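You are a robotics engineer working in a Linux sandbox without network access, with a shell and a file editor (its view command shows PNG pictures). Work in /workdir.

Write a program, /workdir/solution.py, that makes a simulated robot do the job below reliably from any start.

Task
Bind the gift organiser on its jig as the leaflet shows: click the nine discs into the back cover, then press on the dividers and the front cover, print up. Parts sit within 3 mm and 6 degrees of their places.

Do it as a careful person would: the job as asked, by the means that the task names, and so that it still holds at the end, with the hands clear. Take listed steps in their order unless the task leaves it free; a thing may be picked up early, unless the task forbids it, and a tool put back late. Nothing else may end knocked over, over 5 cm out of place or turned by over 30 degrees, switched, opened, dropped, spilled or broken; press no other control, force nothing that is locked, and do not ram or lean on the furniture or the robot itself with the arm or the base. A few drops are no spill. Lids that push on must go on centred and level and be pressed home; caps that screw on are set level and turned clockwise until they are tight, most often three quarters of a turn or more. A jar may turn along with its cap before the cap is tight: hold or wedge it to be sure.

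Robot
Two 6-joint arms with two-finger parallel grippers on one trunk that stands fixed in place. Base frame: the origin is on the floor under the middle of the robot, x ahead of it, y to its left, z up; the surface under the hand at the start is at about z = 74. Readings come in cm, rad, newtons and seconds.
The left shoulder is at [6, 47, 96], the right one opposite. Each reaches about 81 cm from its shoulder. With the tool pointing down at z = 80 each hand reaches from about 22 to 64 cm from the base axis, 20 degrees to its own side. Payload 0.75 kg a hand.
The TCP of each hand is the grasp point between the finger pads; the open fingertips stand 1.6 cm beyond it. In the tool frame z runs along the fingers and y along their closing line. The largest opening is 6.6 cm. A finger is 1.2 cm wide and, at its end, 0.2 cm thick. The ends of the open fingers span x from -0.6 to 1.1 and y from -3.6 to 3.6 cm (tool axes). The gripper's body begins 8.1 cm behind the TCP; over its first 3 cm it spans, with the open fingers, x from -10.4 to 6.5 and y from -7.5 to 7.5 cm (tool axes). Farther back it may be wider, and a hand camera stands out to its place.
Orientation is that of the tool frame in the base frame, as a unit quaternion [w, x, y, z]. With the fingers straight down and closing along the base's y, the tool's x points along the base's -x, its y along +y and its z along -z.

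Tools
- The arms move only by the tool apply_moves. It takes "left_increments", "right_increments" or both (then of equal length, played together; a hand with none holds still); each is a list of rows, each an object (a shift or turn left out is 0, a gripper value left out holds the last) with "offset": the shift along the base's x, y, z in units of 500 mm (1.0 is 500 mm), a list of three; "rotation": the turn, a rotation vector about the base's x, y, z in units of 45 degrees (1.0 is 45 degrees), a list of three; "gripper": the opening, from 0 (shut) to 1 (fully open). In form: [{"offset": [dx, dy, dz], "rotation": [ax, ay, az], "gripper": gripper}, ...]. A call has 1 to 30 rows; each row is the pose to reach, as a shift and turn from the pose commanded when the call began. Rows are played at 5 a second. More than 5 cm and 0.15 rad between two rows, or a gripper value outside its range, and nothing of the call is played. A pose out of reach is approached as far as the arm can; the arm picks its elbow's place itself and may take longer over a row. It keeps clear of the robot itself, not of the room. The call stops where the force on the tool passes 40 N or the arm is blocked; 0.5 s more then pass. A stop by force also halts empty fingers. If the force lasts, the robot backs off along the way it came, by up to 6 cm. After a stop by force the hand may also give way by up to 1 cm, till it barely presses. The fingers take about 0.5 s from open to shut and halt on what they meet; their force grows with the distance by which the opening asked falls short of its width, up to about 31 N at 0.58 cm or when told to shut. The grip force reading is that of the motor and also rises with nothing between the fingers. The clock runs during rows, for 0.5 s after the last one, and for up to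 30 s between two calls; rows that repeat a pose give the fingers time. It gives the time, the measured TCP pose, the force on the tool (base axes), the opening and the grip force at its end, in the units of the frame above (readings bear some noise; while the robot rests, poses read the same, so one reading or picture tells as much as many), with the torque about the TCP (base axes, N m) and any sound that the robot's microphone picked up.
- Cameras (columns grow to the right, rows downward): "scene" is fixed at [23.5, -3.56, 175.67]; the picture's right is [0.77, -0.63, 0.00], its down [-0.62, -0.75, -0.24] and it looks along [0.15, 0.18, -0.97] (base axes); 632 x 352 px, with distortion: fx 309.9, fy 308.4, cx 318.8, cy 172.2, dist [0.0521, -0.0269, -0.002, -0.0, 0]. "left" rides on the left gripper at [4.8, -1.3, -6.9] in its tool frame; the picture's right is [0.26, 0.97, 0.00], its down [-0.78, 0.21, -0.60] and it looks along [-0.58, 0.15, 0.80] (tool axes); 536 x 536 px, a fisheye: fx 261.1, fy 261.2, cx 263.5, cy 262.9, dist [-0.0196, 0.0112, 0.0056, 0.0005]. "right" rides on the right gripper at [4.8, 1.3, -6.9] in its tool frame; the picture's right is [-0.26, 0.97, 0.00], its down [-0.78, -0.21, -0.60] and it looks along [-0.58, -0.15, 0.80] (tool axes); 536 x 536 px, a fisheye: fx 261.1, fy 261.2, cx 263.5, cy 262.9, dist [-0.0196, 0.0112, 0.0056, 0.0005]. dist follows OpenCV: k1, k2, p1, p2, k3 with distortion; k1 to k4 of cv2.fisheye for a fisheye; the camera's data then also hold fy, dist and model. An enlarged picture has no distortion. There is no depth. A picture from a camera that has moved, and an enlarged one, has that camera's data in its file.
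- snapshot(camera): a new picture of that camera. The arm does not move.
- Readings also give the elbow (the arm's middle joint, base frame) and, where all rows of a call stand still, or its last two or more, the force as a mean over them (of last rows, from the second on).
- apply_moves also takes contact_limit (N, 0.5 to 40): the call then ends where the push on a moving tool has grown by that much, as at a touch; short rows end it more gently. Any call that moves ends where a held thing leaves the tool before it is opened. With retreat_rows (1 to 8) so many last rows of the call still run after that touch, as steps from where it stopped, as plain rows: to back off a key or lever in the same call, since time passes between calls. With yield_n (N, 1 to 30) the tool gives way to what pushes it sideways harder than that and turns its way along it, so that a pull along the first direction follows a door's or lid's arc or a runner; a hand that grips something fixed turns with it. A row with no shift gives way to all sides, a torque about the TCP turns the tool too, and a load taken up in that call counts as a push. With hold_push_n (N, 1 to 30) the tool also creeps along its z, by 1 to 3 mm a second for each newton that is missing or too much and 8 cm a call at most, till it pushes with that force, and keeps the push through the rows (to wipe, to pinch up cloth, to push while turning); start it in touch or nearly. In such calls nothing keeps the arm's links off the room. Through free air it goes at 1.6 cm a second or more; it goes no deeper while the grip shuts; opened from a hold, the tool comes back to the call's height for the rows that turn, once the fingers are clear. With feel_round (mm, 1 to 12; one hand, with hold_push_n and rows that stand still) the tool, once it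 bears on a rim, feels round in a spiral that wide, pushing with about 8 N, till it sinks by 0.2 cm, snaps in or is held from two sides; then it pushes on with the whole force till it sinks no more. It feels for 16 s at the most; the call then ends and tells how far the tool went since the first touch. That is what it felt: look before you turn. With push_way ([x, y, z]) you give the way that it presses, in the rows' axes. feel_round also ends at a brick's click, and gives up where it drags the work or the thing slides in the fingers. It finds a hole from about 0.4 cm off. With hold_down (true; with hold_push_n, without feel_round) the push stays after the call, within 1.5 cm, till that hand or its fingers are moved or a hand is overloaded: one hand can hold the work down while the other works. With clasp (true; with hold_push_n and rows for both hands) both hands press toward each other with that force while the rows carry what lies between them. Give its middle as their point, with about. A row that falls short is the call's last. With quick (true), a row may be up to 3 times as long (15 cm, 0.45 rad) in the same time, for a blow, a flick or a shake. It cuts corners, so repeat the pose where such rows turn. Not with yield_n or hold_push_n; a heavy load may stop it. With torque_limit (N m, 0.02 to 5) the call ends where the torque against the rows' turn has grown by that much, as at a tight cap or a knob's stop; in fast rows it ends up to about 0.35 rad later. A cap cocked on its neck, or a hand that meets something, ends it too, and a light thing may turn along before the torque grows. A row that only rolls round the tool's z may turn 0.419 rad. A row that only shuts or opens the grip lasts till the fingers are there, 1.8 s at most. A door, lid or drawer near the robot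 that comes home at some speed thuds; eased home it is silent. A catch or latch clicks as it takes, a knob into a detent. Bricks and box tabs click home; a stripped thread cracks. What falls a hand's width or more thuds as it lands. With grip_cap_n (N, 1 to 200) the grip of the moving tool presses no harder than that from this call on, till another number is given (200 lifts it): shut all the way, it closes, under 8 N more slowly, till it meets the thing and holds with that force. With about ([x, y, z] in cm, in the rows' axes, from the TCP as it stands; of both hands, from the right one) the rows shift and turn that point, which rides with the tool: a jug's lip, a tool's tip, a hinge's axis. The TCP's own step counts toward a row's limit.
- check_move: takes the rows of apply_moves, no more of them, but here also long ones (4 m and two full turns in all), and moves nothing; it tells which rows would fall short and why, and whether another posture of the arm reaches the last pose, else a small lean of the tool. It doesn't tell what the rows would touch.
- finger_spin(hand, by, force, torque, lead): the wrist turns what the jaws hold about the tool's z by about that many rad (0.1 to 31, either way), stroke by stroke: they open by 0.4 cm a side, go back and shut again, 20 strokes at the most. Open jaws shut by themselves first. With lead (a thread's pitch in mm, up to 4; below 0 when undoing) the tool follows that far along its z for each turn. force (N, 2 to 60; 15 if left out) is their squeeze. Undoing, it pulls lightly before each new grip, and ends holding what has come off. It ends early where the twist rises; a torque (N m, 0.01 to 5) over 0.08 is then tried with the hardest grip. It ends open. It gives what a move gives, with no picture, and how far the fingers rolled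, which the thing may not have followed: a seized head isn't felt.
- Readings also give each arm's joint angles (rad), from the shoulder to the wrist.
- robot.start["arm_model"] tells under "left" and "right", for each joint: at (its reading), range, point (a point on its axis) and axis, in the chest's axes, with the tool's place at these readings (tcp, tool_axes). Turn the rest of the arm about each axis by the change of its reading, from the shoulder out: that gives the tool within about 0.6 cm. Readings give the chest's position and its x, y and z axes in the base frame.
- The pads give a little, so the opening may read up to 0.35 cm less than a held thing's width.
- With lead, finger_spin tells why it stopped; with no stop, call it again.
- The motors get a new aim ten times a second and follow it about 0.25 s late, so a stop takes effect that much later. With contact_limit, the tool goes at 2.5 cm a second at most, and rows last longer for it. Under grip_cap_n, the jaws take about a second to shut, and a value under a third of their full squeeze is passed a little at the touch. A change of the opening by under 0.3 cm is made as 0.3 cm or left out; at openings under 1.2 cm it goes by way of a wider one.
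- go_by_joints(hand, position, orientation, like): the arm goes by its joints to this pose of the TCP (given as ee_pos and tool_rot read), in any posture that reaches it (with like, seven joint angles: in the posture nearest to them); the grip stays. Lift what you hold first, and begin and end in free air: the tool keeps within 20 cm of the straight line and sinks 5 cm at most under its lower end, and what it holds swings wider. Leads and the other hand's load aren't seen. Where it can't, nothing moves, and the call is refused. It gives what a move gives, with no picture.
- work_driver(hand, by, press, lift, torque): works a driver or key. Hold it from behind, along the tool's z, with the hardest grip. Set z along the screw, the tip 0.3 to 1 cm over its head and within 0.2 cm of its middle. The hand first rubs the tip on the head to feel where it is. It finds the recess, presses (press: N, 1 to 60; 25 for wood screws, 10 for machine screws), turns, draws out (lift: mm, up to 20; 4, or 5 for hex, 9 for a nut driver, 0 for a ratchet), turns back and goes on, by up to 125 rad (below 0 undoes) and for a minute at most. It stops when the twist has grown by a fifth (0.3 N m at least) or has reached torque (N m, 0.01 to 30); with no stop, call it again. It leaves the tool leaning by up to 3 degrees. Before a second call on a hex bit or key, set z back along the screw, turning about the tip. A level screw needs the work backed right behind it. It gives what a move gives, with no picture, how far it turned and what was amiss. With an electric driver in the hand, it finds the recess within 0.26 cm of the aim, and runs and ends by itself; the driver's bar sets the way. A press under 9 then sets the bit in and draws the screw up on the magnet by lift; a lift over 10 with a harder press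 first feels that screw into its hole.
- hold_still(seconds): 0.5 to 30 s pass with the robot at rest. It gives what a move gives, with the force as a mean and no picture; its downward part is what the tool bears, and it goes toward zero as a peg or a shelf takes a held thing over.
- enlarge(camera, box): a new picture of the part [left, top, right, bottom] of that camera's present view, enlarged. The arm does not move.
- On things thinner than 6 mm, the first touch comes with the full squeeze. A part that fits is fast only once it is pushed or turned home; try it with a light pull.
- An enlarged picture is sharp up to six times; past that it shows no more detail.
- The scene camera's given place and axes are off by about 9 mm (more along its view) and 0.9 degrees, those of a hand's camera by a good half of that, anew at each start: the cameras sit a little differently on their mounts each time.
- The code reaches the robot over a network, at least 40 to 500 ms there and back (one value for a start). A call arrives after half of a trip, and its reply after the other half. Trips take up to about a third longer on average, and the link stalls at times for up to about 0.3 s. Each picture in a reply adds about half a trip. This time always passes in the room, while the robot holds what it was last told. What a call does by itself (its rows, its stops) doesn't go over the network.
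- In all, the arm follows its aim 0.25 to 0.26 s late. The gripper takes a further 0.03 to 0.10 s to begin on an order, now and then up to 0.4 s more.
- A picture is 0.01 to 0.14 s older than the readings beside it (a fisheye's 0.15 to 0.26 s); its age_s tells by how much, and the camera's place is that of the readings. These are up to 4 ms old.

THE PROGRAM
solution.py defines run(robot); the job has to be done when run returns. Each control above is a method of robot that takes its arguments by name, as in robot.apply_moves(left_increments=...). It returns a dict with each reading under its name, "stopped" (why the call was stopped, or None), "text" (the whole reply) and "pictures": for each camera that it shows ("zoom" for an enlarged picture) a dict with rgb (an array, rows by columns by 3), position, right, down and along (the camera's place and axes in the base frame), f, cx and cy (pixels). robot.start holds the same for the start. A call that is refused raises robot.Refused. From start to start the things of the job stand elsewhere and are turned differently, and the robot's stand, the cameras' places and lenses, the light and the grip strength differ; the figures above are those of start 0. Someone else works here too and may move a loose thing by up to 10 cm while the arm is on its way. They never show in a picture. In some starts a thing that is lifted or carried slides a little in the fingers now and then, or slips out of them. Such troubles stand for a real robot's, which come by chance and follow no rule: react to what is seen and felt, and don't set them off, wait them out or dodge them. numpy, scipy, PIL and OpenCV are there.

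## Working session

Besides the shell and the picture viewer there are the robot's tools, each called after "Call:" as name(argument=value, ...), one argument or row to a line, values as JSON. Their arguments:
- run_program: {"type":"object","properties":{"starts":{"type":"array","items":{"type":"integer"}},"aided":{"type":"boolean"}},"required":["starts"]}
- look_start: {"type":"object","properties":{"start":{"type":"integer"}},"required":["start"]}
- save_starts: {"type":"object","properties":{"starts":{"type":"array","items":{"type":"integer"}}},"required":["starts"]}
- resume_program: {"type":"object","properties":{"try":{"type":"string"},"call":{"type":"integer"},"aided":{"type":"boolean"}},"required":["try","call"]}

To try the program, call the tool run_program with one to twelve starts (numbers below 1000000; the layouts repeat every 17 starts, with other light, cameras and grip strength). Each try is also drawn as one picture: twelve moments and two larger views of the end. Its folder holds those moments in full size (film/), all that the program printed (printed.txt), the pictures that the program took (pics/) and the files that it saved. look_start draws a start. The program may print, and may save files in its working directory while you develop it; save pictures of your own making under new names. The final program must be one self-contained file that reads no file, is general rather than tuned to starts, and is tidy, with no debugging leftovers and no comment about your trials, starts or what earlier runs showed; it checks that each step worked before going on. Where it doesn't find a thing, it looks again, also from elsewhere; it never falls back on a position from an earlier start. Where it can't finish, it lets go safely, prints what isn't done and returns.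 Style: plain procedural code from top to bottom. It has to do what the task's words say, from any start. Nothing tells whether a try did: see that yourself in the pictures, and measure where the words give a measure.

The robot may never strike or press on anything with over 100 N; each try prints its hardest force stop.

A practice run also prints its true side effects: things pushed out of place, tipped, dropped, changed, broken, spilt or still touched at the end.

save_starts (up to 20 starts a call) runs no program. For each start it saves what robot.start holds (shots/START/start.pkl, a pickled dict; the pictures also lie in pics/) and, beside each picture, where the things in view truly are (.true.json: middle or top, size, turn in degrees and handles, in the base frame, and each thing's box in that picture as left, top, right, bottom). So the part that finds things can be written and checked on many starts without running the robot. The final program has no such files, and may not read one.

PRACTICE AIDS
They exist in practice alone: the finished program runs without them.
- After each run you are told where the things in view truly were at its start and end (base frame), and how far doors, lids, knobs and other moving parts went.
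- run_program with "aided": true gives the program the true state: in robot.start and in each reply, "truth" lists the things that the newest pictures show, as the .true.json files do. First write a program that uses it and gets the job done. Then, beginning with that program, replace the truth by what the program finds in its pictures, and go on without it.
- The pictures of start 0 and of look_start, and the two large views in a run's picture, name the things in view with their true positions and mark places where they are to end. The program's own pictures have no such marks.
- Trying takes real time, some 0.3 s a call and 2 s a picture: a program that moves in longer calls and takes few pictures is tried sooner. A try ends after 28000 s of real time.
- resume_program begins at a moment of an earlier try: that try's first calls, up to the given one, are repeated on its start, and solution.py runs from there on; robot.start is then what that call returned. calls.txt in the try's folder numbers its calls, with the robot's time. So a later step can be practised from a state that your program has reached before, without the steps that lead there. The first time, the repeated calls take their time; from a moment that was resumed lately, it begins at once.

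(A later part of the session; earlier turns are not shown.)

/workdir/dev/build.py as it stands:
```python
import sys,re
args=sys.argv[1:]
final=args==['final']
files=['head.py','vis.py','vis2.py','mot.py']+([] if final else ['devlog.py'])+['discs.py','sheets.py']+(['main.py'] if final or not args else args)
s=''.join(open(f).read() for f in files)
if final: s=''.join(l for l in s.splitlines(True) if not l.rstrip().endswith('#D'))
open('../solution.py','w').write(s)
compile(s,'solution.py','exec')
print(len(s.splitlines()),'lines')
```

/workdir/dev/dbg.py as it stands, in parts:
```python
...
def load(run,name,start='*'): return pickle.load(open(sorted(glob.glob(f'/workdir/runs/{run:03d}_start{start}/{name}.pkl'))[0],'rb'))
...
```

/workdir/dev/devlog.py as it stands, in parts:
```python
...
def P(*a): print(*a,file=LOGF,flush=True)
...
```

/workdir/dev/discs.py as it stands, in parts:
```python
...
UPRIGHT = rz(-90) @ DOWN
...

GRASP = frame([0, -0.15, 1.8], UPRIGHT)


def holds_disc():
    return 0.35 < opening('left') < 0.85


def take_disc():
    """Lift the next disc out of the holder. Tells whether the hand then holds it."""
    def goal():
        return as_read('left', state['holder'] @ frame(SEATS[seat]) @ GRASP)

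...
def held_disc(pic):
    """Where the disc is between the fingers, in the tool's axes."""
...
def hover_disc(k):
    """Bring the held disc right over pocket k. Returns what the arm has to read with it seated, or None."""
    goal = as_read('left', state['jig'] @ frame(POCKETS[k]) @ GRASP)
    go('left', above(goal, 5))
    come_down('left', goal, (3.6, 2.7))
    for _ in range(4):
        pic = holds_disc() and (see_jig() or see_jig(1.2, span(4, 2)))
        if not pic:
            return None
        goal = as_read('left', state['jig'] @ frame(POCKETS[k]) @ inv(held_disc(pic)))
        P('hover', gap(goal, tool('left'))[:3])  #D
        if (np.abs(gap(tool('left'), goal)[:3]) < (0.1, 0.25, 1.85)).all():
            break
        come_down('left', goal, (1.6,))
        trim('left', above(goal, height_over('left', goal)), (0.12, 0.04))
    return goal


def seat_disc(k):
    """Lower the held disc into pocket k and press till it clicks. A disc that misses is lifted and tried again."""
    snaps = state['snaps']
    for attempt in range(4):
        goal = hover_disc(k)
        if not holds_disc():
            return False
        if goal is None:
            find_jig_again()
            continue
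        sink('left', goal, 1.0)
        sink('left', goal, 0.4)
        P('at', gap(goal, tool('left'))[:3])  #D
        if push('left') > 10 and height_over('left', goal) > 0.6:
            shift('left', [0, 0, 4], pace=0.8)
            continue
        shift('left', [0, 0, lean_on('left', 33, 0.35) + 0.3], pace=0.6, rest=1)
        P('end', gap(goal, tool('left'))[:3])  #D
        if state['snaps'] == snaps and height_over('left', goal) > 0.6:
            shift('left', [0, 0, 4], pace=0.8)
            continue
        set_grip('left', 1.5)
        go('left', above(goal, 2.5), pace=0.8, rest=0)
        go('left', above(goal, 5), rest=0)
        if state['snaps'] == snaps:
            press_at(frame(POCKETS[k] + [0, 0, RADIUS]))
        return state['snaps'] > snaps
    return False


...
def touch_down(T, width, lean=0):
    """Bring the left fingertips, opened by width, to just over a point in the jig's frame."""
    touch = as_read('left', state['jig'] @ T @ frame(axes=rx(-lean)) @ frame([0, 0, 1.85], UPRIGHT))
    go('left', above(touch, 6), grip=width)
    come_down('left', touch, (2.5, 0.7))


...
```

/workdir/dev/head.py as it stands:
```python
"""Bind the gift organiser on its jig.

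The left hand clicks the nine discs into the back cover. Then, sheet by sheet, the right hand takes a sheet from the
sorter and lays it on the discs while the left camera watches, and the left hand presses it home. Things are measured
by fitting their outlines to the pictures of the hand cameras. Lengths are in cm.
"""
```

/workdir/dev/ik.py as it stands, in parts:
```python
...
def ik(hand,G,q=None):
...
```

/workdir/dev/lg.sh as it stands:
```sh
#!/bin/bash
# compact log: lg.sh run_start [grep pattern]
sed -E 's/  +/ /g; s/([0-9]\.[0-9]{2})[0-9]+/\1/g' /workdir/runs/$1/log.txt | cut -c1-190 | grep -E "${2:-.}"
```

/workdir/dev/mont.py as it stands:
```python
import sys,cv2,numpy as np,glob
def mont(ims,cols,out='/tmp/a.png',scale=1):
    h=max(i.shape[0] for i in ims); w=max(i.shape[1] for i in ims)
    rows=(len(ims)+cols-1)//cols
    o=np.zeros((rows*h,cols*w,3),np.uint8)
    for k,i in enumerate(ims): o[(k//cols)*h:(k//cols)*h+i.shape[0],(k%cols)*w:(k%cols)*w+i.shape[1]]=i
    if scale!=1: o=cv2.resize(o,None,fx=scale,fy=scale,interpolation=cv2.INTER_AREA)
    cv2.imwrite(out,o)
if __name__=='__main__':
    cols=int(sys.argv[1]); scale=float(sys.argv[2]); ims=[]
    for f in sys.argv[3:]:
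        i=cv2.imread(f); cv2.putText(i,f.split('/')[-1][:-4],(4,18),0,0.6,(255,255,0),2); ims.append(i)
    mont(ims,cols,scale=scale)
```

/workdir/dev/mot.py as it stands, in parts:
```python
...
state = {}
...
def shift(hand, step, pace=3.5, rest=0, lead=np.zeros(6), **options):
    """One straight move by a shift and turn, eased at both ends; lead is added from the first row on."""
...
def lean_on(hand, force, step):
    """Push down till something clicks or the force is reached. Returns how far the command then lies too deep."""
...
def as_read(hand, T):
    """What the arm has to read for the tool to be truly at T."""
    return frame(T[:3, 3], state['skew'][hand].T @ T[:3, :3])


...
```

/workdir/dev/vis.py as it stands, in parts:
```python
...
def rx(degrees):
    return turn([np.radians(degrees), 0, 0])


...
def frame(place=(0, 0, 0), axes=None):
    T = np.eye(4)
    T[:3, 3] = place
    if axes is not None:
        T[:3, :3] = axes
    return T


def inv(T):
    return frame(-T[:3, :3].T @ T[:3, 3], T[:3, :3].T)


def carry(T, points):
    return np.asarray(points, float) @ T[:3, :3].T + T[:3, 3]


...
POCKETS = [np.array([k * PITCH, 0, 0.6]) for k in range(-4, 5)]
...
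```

```bash
cd /workdir/dev && cat ik.py dbg.py res.py; python3 - <<'E'
import json
for i in range(17):
    try:
        t=json.load(open('/workdir/shots/%d/pics/000_scene.true.json'%i))
    except Exception as e: print(i,e); continue
    t=t if isinstance(t,list) else t.get('things',t)
    print(i,[(x['name'][:10],x['centre'][:2],x.get('yaw')) for x in t if any(k in x['name'] for k in ('back','holder','jig','yellow'))])
E
```

```text
from dbg import *
AM=shot(8)['arm_model']
JO=[0,1,3,4,5,6]
def fk(hand,q,full=False):
    arm=AM[hand]; T=np.eye(4); pts=[];axs=[]
    for j,a in zip(JO,q):
        p,ax=np.array(arm['point'][j]),np.array(arm['axis'][j])
        pts.append(carry(T,p)); axs.append(T[:3,:3]@ax)
        T=T@frame(p,turn(ax*(a-arm['at'][j])))@frame(-p)
    E=T@frame(arm['tcp'],np.array(arm['tool_axes']).T)
    J=np.vstack([np.cross(axs,E[:3,3]-np.array(pts)).T,np.array(axs).T])
    E=frame([0,0,96])@E
    return (E,J,np.array(pts)+[0,0,96]) if full else (E,J)
def ik(hand,G,q=None):
    rng=np.array(AM[hand]['range'])[JO]
    q=np.array(AM[hand]['at'])[JO] if q is None else q.copy()
    for _ in range(150):
        E,J=fk(hand,q); e=np.r_[G[:3,3]-E[:3,3],20*turn_of(G[:3,:3]@E[:3,:3].T)]
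        J=J*np.r_[1,1,1,20,20,20][:,None]
        d=np.linalg.solve(J.T@J+2*np.eye(6),J.T@e); q=np.clip(q+d/max(1,np.abs(d).max()/.2),rng[:,0],rng[:,1])
        if np.linalg.norm(e)<.01: break
    pts=fk(hand,q,True)[2]
    return q,np.linalg.norm(e),np.linalg.norm(pts[3]-pts[1])
DOWN=np.diag([-1.,1,-1]); UPRIGHT=rz(-90)@DOWN
if __name__=='__main__':
    print(np.array(AM['right']['range'])[JO].T)
    E,J,p=fk('right',np.array(AM['right']['at'])[JO],True); print(E,p,np.linalg.norm(np.diff(np.vstack([p,E[:3,3]]),axis=0),axis=1))
    for i in range(17):
        t=json.load(open(glob.glob(f'/workdir/shots/{i}/pics/*scene.true.json')[0]))
        t=t if isinstance(t,list) else t.get('things',t)
        d={x['name'].split()[0]:x for x in t}
        c,y=d['red']['centre'],d['yellow']
        print(i,c[0],round(c[1]+9.95,2),'sorter',np.round(np.array(y['centre'][:2])-[c[0],c[1]+9.95],1),y['yaw'])
from vis import *
import pickle,glob,json
from mont import mont
np.set_printoptions(precision=3, suppress=True, linewidth=160)
def load(run,name,start='*'): return pickle.load(open(sorted(glob.glob(f'/workdir/runs/{run:03d}_start{start}/{name}.pkl'))[0],'rb'))
def shot(i): return pickle.load(open(f'/workdir/shots/{i}/start.pkl','rb'))
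def overlay(pic,T,M,ok=None,scale=2,crop=None,im=None):
    if im is None: im=cv2.resize(np.ascontiguousarray(pic['rgb'][...,::-1]),None,fx=scale,fy=scale,interpolation=cv2.INTER_CUBIC)
    uv=pixels(pic,carry(T,M[:,:3]))
    for k,p in enumerate(uv):
        if np.all(np.abs(p)<2000):
            q=(p+0.5)*scale-0.5
            cv2.circle(im,(int(round(q[0])),int(round(q[1]))),1,(0,255,0) if ok is None or ok[k] else (255,0,255),-1)
    if crop: im=im[crop[1]*scale:crop[3]*scale,crop[0]*scale:crop[2]*scale]
    return im
def vec(T): return np.r_[np.degrees(turn_of(T)),T[:3,3]]
exec(open('vis2.py').read())
def rect(pic,T,x0,x1,y0,y1,res=30,z=.1):
    xs,ys=np.arange(x0,x1,1/res),np.arange(y1,y0,-1/res)
    g=lattice(ys,xs,[z])[:,[1,0,2]].reshape(len(ys),len(xs),3)
    return colours(pic,pixels(pic,carry(T,g)))[...,2::-1].astype(np.uint8).copy()
def trueS(t): return frame(np.array(t['centre'])-[0,0,9.5],rz(t['yaw']%180-90)@rx(-90))
def restore(robot,path):
    begin(robot); s=pickle.load(open(path,'rb')); state.update(s)
    robot.start['arm_model']=pickle.load(open('/workdir/shots/8/start.pkl','rb'))['arm_model']
    state['reply']=robot.hold_still(seconds=0.5)
0 [('yellow gif', [42.5, -5.6], 97.0), ('disc holde', [45.4, 39.4], -86.0)]
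1 [('yellow gif', [43.9, -6.2], 83.0)]
2 [('yellow gif', [40.5, -10.8], 81.0), ('red check ', [39.4, 7.8], -90.0)]
3 [('yellow gif', [51.8, -11.9], 81.0), ('disc holde', [50.6, 34.7], -87.0)]
4 [('yellow gif', [41.2, -6.9], 104.0)]
5 [('yellow gif', [39.1, -10.9], 86.0), ('red check ', [39.4, 7.8], -90.0)]
6 [('yellow gif', [37.8, -11.5], 97.0), ('red check ', [39.4, 7.8], -90.0)]
7 [('yellow gif', [42.4, -11.4], 90.0), ('red check ', [44.4, 7.8], -90.0)]
8 [('yellow gif', [39.4, -10.9], 90.0), ('red check ', [39.4, 7.8], -90.0)]
9 [('yellow gif', [38.2, -10.8], 92.0), ('red check ', [39.4, 7.8], -90.0)]
10 [('yellow gif', [39.2, -6.6], 89.0), ('disc holde', [42.0, 39.6], -95.0)]
11 [('yellow gif', [38.6, -10.5], 97.0), ('disc holde', [39.9, 33.4], -89.0)]
12 [('yellow gif', [37.3, -12.0], 102.0)]
13 [('yellow gif', [40.5, -6.6], 82.0), ('disc holde', [42.3, 39.6], -75.0)]
14 [('yellow gif', [44.7, -6.4], 85.0), ('disc holde', [46.3, 37.0], -94.0)]
15 [('yellow gif', [41.8, -11.8], 87.0), ('disc holde', [41.5, 34.4], -91.0)]
16 [('yellow gif', [38.9, -11.1], 92.0), ('red check ', [39.4, 7.8], -90.0)]
```

```bash
cd /workdir/dev && cat > /tmp/r1.py <<'E'
import sys; sys.path.insert(0,'/workdir/dev')
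from ik import *
import json
for i in range(17):
    o={}
    for f in glob.glob(f'/workdir/shots/{i}/pics/*.true.json'):
        t=json.load(open(f)); t=t if isinstance(t,list) else t.get('things',t)
        for x in t:
            if any(k in x['name'] for k in ('back','holder','jig')): o[x['name'][:8]]=(x['centre'][:2],x.get('yaw'))
    print(i,o)
for (x,y) in [(59.6,17.75),(57,17.75),(54.5,17.75),(52,17.75),(49.5,17.75),(54.6,22.75),(29.2,17.75),(29.2,22.75)]:
    print((x,y),'r',round(np.hypot(x-6,y-47),1))
    for lean in (0,10,20,30):
        print('   lean',lean,[round(ik('left',frame([x,y,77.2+h])@frame(axes=rx(-lean))@frame([0,0,1.8],UPRIGHT))[2],1) for h in (0,2.5,5,8)])
E
python3 /tmp/r1.py
```

```text
0 {'disc hol': ([45.4, 39.4], -86.0)}
1 {}
2 {'red chec': ([39.4, 7.8], -90.0)}
3 {'disc hol': ([50.6, 34.7], -87.0)}
4 {}
5 {'red chec': ([39.4, 7.8], -90.0)}
6 {'red chec': ([39.4, 7.8], -90.0)}
7 {'red chec': ([44.4, 7.8], -90.0)}
8 {'red chec': ([39.4, 7.8], -90.0)}
9 {'red chec': ([39.4, 7.8], -90.0)}
10 {'disc hol': ([42.0, 39.6], -95.0)}
11 {'disc hol': ([39.9, 33.4], -89.0)}
12 {}
13 {'disc hol': ([42.3, 39.6], -75.0)}
14 {'disc hol': ([46.3, 37.0], -94.0)}
15 {'disc hol': ([41.5, 34.4], -91.0)}
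16 {'red chec': ([39.4, 7.8], -90.0)}
(59.6, 17.75) r 61.1
   lean 0 [np.float64(50.6), np.float64(50.6), np.float64(50.5), np.float64(50.5)]
   lean 10 [np.float64(49.7), np.float64(49.8), np.float64(50.0), np.float64(50.4)]
   lean 20 [np.float64(48.4), np.float64(48.5), np.float64(48.7), np.float64(49.1)]
   lean 30 [np.float64(47.5), np.float64(47.5), np.float64(47.6), np.float64(47.9)]
(57, 17.75) r 58.8
   lean 0 [np.float64(49.2), np.float64(49.4), np.float64(49.6), np.float64(50.0)]
   lean 10 [np.float64(47.8), np.float64(47.9), np.float64(48.1), np.float64(48.5)]
   lean 20 [np.float64(46.5), np.float64(46.6), np.float64(46.8), np.float64(47.2)]
   lean 30 [np.float64(45.5), np.float64(45.6), np.float64(45.7), np.float64(46.0)]
(54.5, 17.75) r 56.6
   lean 0 [np.float64(47.5), np.float64(47.7), np.float64(47.9), np.float64(48.3)]
   lean 10 [np.float64(46.0), np.float64(46.2), np.float64(46.4), np.float64(46.8)]
   lean 20 [np.float64(44.7), np.float64(44.8), np.float64(45.0), np.float64(45.4)]
   lean 30 [np.float64(43.7), np.float64(43.7), np.float64(43.8), np.float64(44.1)]
(52, 17.75) r 54.5
   lean 0 [np.float64(45.8), np.float64(46.0), np.float64(46.2), np.float64(46.6)]
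   lean 10 [np.float64(44.3), np.float64(44.4), np.float64(44.7), np.float64(45.1)]
   lean 20 [np.float64(42.9), np.float64(43.0), np.float64(43.2), np.float64(43.6)]
   lean 30 [np.float64(41.8), np.float64(41.9), np.float64(42.0), np.float64(42.3)]
(49.5, 17.75) r 52.4
   lean 0 [np.float64(44.2), np.float64(44.3), np.float64(44.6), np.float64(45.0)]
   lean 10 [np.float64(42.6), np.float64(42.7), np.float64(43.0), np.float64(43.4)]
   lean 20 [np.float64(41.1), np.float64(41.3), np.float64(41.5), np.float64(41.9)]
   lean 30 [np.float64(40.0), np.float64(40.0), np.float64(40.2), np.float64(40.5)]
(54.6, 22.75) r 54.3
   lean 0 [np.float64(45.7), np.float64(45.8), np.float64(46.1), np.float64(46.5)]
   lean 10 [np.float64(44.4), np.float64(44.5), np.float64(44.8), np.float64(45.2)]
   lean 20 [np.float64(43.3), np.float64(43.4), np.float64(43.6), np.float64(44.0)]
   lean 30 [np.float64(42.5), np.float64(42.6), np.float64(42.7), np.float64(43.0)]
(29.2, 17.75) r 37.3
   lean 0 [np.float64(32.4), np.float64(32.6), np.float64(32.9), np.float64(33.5)]
   lean 10 [np.float64(30.1), np.float64(30.4), np.float64(30.7), np.float64(31.3)]
   lean 20 [np.float64(28.1), np.float64(28.3), np.float64(28.6), np.float64(29.2)]
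   lean 30 [np.float64(26.4), np.float64(26.5), np.float64(26.7), np.float64(27.2)]
(29.2, 22.75) r 33.6
   lean 0 [np.float64(29.5), np.float64(29.7), np.float64(30.1), np.float64(30.7)]
   lean 10 [np.float64(27.5), np.float64(27.7), np.float64(28.1), np.float64(28.7)]
   lean 20 [np.float64(25.7), np.float64(25.9), np.float64(26.2), np.float64(26.9)]
   lean 30 [np.float64(24.3), np.float64(24.4), np.float64(24.6), np.float64(25.2)]
```

```bash
cd /workdir/dev && python3 - <<'E'
s=open('discs.py').read()
s=s.replace('''GRASP = frame([0, -0.15, 1.8], UPRIGHT)


def holds_disc''','''GRASP = frame([0, -0.15, 1.8], UPRIGHT)
SHOULDER = np.array([6, 47])


def leaning(place, least=0):
    """A place in the jig's frame, as a pose for the left hand. At far places it leans, which keeps the elbow bent."""
    place = carry(state['jig'], place)
    return frame(place, rx(-np.clip(3.5 * (np.linalg.norm(place[:2] - SHOULDER) - 54), least, 25)))


def holds_disc''')
s=s.replace("goal = as_read('left', state['jig'] @ frame(POCKETS[k]) @ GRASP)","goal = as_read('left', leaning(POCKETS[k]) @ GRASP)")
s=s.replace("goal = as_read('left', state['jig'] @ frame(POCKETS[k]) @ inv(held_disc(pic)))","goal = as_read('left', leaning(POCKETS[k]) @ inv(held_disc(pic)))")
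s=s.replace("""        shift('left', [0, 0, lean_on('left', 33, 0.35) + 0.3], pace=0.6, rest=1)
        P('end'""","""        surplus = lean_on('left', 33, 0.35) if state['snaps'] == snaps else 0
        shift('left', [0, 0, surplus + 0.3], pace=0.6, rest=1)
        P('end'""")
s=s.replace("""    touch = as_read('left', state['jig'] @ T @ frame(axes=rx(-lean)) @ frame([0, 0, 1.85], UPRIGHT))
""","""    touch = as_read('left', leaning(T[:3, 3], lean) @ frame([0, 0, 1.85], T[:3, :3] @ UPRIGHT))
""")
open('discs.py','w').write(s)
E
grep -n "touch_down\|press_at" *.py | grep -v "^e[0-9]"; ./lg.sh 027_start3 "=>" | awk 'NR%3==0'; ./lg.sh 027_start3 | awk '/===== blue/,0' | grep -v "^ [0-9.]* r\|glance" | cut -c1-170 | tail -42
```

```text
discs.py:207:            press_at(frame(POCKETS[k] + [0, 0, RADIUS]))
discs.py:219:def touch_down(T, width, lean=0):
discs.py:226:def press_at(T):
discs.py:228:    touch_down(T, 0)
main.py:40:        touch_down(frame([0, -8, 1.5]), 0)
sheets.py:345:    touch_down(S @ spot, 6.6 if abs(yaw) > 0.09 else 0, 12)
sheets.py:363:                press_at(S @ frame([1.3, -2.75, 0]))
 => [49.21 17.47 76.71] skew [2.98 0.1 0.9 ]
 => [49.22 17.45 76.7 ] skew [2.76 0.18 0.9 ]
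 => [49.14 17.5 76.68] skew [2.91 0.13 0.87]
 => [49.16 17.51 76.68] skew [2.59 0.28 0.88]
 => [49.23 17.65 76.67] skew [3.92 0.25 1.14]
 => [49.26 17.61 76.72] skew [3.29 0.03 1.3 ]
 => [49.26 17.59 76.74] skew [ 2.66 -0.24 1.63]
 => [49.53 17.26 76.84] skew [2.91 0.16 2.3 ]
 1042.8 l [ 0.35 -0.14 -1.34] 4 g6.6 p [ 51.07 20.3 102.09] F [-18.0, 6.8, -5.7] w 6.57 0.0 stops so far: 5, the hardest at 44 N
watch [ 0.6 -1.53 1.42 -0.02 0.52 0.21] 0.96
sheet floral [-90.12 5.49 -6.07 0.17 -44.36 -1.08] 0.60 [-0.23 1.32 -0.38 0. -0.29 0.26]
sheet floral [-89.88 4.57 -5.29 0.16 -44.44 -1.12] 0.58 [ 0.02 6.28 -0.45 0.09 -0.25 1.06]
sheet floral [-90.44 5.55 -6.26 0.16 -44.44 -1.15] 0.56 [-0.55 1.23 -0.48 -0. -0.22 0.09]
sheet floral [-90.19 4.44 -5.31 0.15 -44.57 -1.21] 0.54 [-0.29 6.2 -0.56 0.06 -0.16 0.98]
corner [-0.61 -0.23 0.49 0.13 -0.01 0.13] 0.64 lean -0.01 0.64
stage [ 0.15 0.29 -0.05 0.19 0.05 0.14]
stage [ 0.21 0.27 -0.19 0.08 -0.1 -0.01]
stage [-0.06 0.07 -0.2 -0.05 0.01 0.12]
stage [-0.04 -0.2 0.18 -0.05 0.05 -0.08]
sheet floral [-90.4 5.57 -6.22 0.15 -44.44 -1.11] 0.53 [-0.52 1.29 -0.44 0.01 -0.26 0.17]
sheet floral [-89.99 4.47 -5.08 0.12 -44.55 -1.17] 0.52 [-0.09 6.08 -0.39 0.06 -0.2 0.96]
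lifted [ 0. 0.06 -0.35 -0.45 0.64 0.23]
sheet floral [-58.01 1.7 -2.63 -0.01 0.04 6.62] 0.60 [-0.02 2.64 -1.42 -0.44 0.79 0.62]
sheet floral [-58.02 1.69 -2.64 -0.01 0.04 6.62] 0.60 [-0.08 2.64 0.58 0.04 -0.04 0.23]
sheet floral [-58.05 0.38 0.32 -0.25 -0.54 3.48] 0.60 [ 0.31 -0.25 0.25 -0. 0. -0.14]
sheet floral [-58. 0.37 0.32 -0.25 -0.54 3.49] 0.60 [ 0.36 -0.27 0.24 -0.04 0.04 -0.06]
sheet floral [-57.58 -0.06 -0.05 0.05 -0.52 3.71] 0.59 [ 0.05 0.03 0.11 -0.01 0.02 -0.02]
sheet floral [-57.58 -0.06 -0.05 0.05 -0.52 3.71] 0.60 [ 0.05 0.03 0.11 -0.03 0.04 -0.01]
sheet floral [-58. -0.03 0. 0.13 -0.55 3.02] 0.60 [ 0.1 0.02 0. 0.01 -0. 0.01]
sheet floral [-58.01 -0.03 -0. 0.13 -0.55 3.02] 0.60 [0.1 0.03 0. 0.01 0. 0.02]
sheet floral [-57.81 0.05 -0.19 -0.02 -0.45 2. ] 0.58 [ 0.16 0.08 0.01 -0.06 0.03 -0.01]
sheet floral [-57.8 0.05 -0.19 -0.02 -0.45 2. ] 0.58 [ 0.17 0.08 0.01 -0.06 0.03 0. ]
sheet floral [-58.49 0.3 0.21 -0.1 -0.66 1.15] 0.57 [-0.12 0.04 0.01 0.05 -0.02 -0.01]
sheet floral [-58.49 0.3 0.21 -0.1 -0.66 1.15] 0.57 [-0.13 0.04 0.02 0.05 -0.02 -0.03]
 T floral front cover [49.4, 12.4, 85.9] -89.0 59 [77.6, 94.2]
laid [ 0.12 0.8 -0.52 0.92 -0.16 0.57]
sheet floral [-0.48 -0.24 0.55 -0.07 -0.4 1.22] 0.70 [-0.48 -0.24 0.55 -0.07 0.05 -0.2 ]
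flat [-0.41 0.01 0.9 -0.14 -0.41 1.23]
 T floral front cover [49.4, 8.0, 77.8] -89.0 0 [77.7, 77.9]
 1136.0 l [ -0.39 -6.11 -16.69] 8 g0.0 p [50.64 14.22 85.3 ] F [-17.4, 12.4, -0.4] w 0.0 23.7 stops so far: 5, the hardest at 44 N
 1138.2 l [-0.04 0.03 -3.14] 6 p [50.66 14.14 82.62] F [2.1, -2.5, 5.2] w 0.0 23.7 stops so far: 5, the hardest at 44 N
 1140.0 l [ 0.07 -0.03 -1.97] 4 p [50.69 14.08 80.57] F [2.5, -2.6, 4.6] w 0.0 23.5 stops so far: 5, the hardest at 44 N
 1141.7 l [ 0. 0. -0.45] 4 p [50.65 14.1 80.1 ] F [3.1, -1.8, 4.2] w 0.0 23.8 stops so far: 5, the hardest at 44 N
 1143.4 l [ 0. 0. -0.45] 4 p [50.62 14.13 79.6 ] F [-7.3, 6.6, 6.3] w 0.0 23.1 stops so far: 5, the hardest at 44 N
 1145.2 l [ 0. 0. -0.45] 4 p [50.67 14.09 79.59] F [-3.0, 3.2, 9.4] w 0.0 23.6 stops so far: 5, the hardest at 44 N
 1146.9 l [ 0. 0. -0.45] 4 p [50.66 14.09 79.47] F [2.6, -2.1, 16.8] w 0.0 24.0 heard: snap | stops so far: 5, the hardest at 44 N
 1148.7 l [0. 0. 6.7] 4 p [49.97 14.54 82.46] F [-0.7, 0.8, -7.6] w 0.0 24.1 stops so far: 5, the hardest at 44 N
 T floral front cover [49.4, 8.0, 77.7] -90.0 0 [77.6, 77.8]
 1151.7 l [-0. -0. 17.54] 8 p [ 50.48 14.01 101.56] F [-10.7, 8.0, -3.2] w 0.0 23.9 stops so far: 5, the hardest at 44 N
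 1153.4 l [0. 0. 0.] 2 g6.6 p [ 50.62 14.04 101.77] F [-7.7, 5.1, -1.1] w 6.55 0.0 stops so far: 5, the hardest at 44 N
```

```bash
cd /workdir/dev && python3 build.py
```

```text
1337 lines
```

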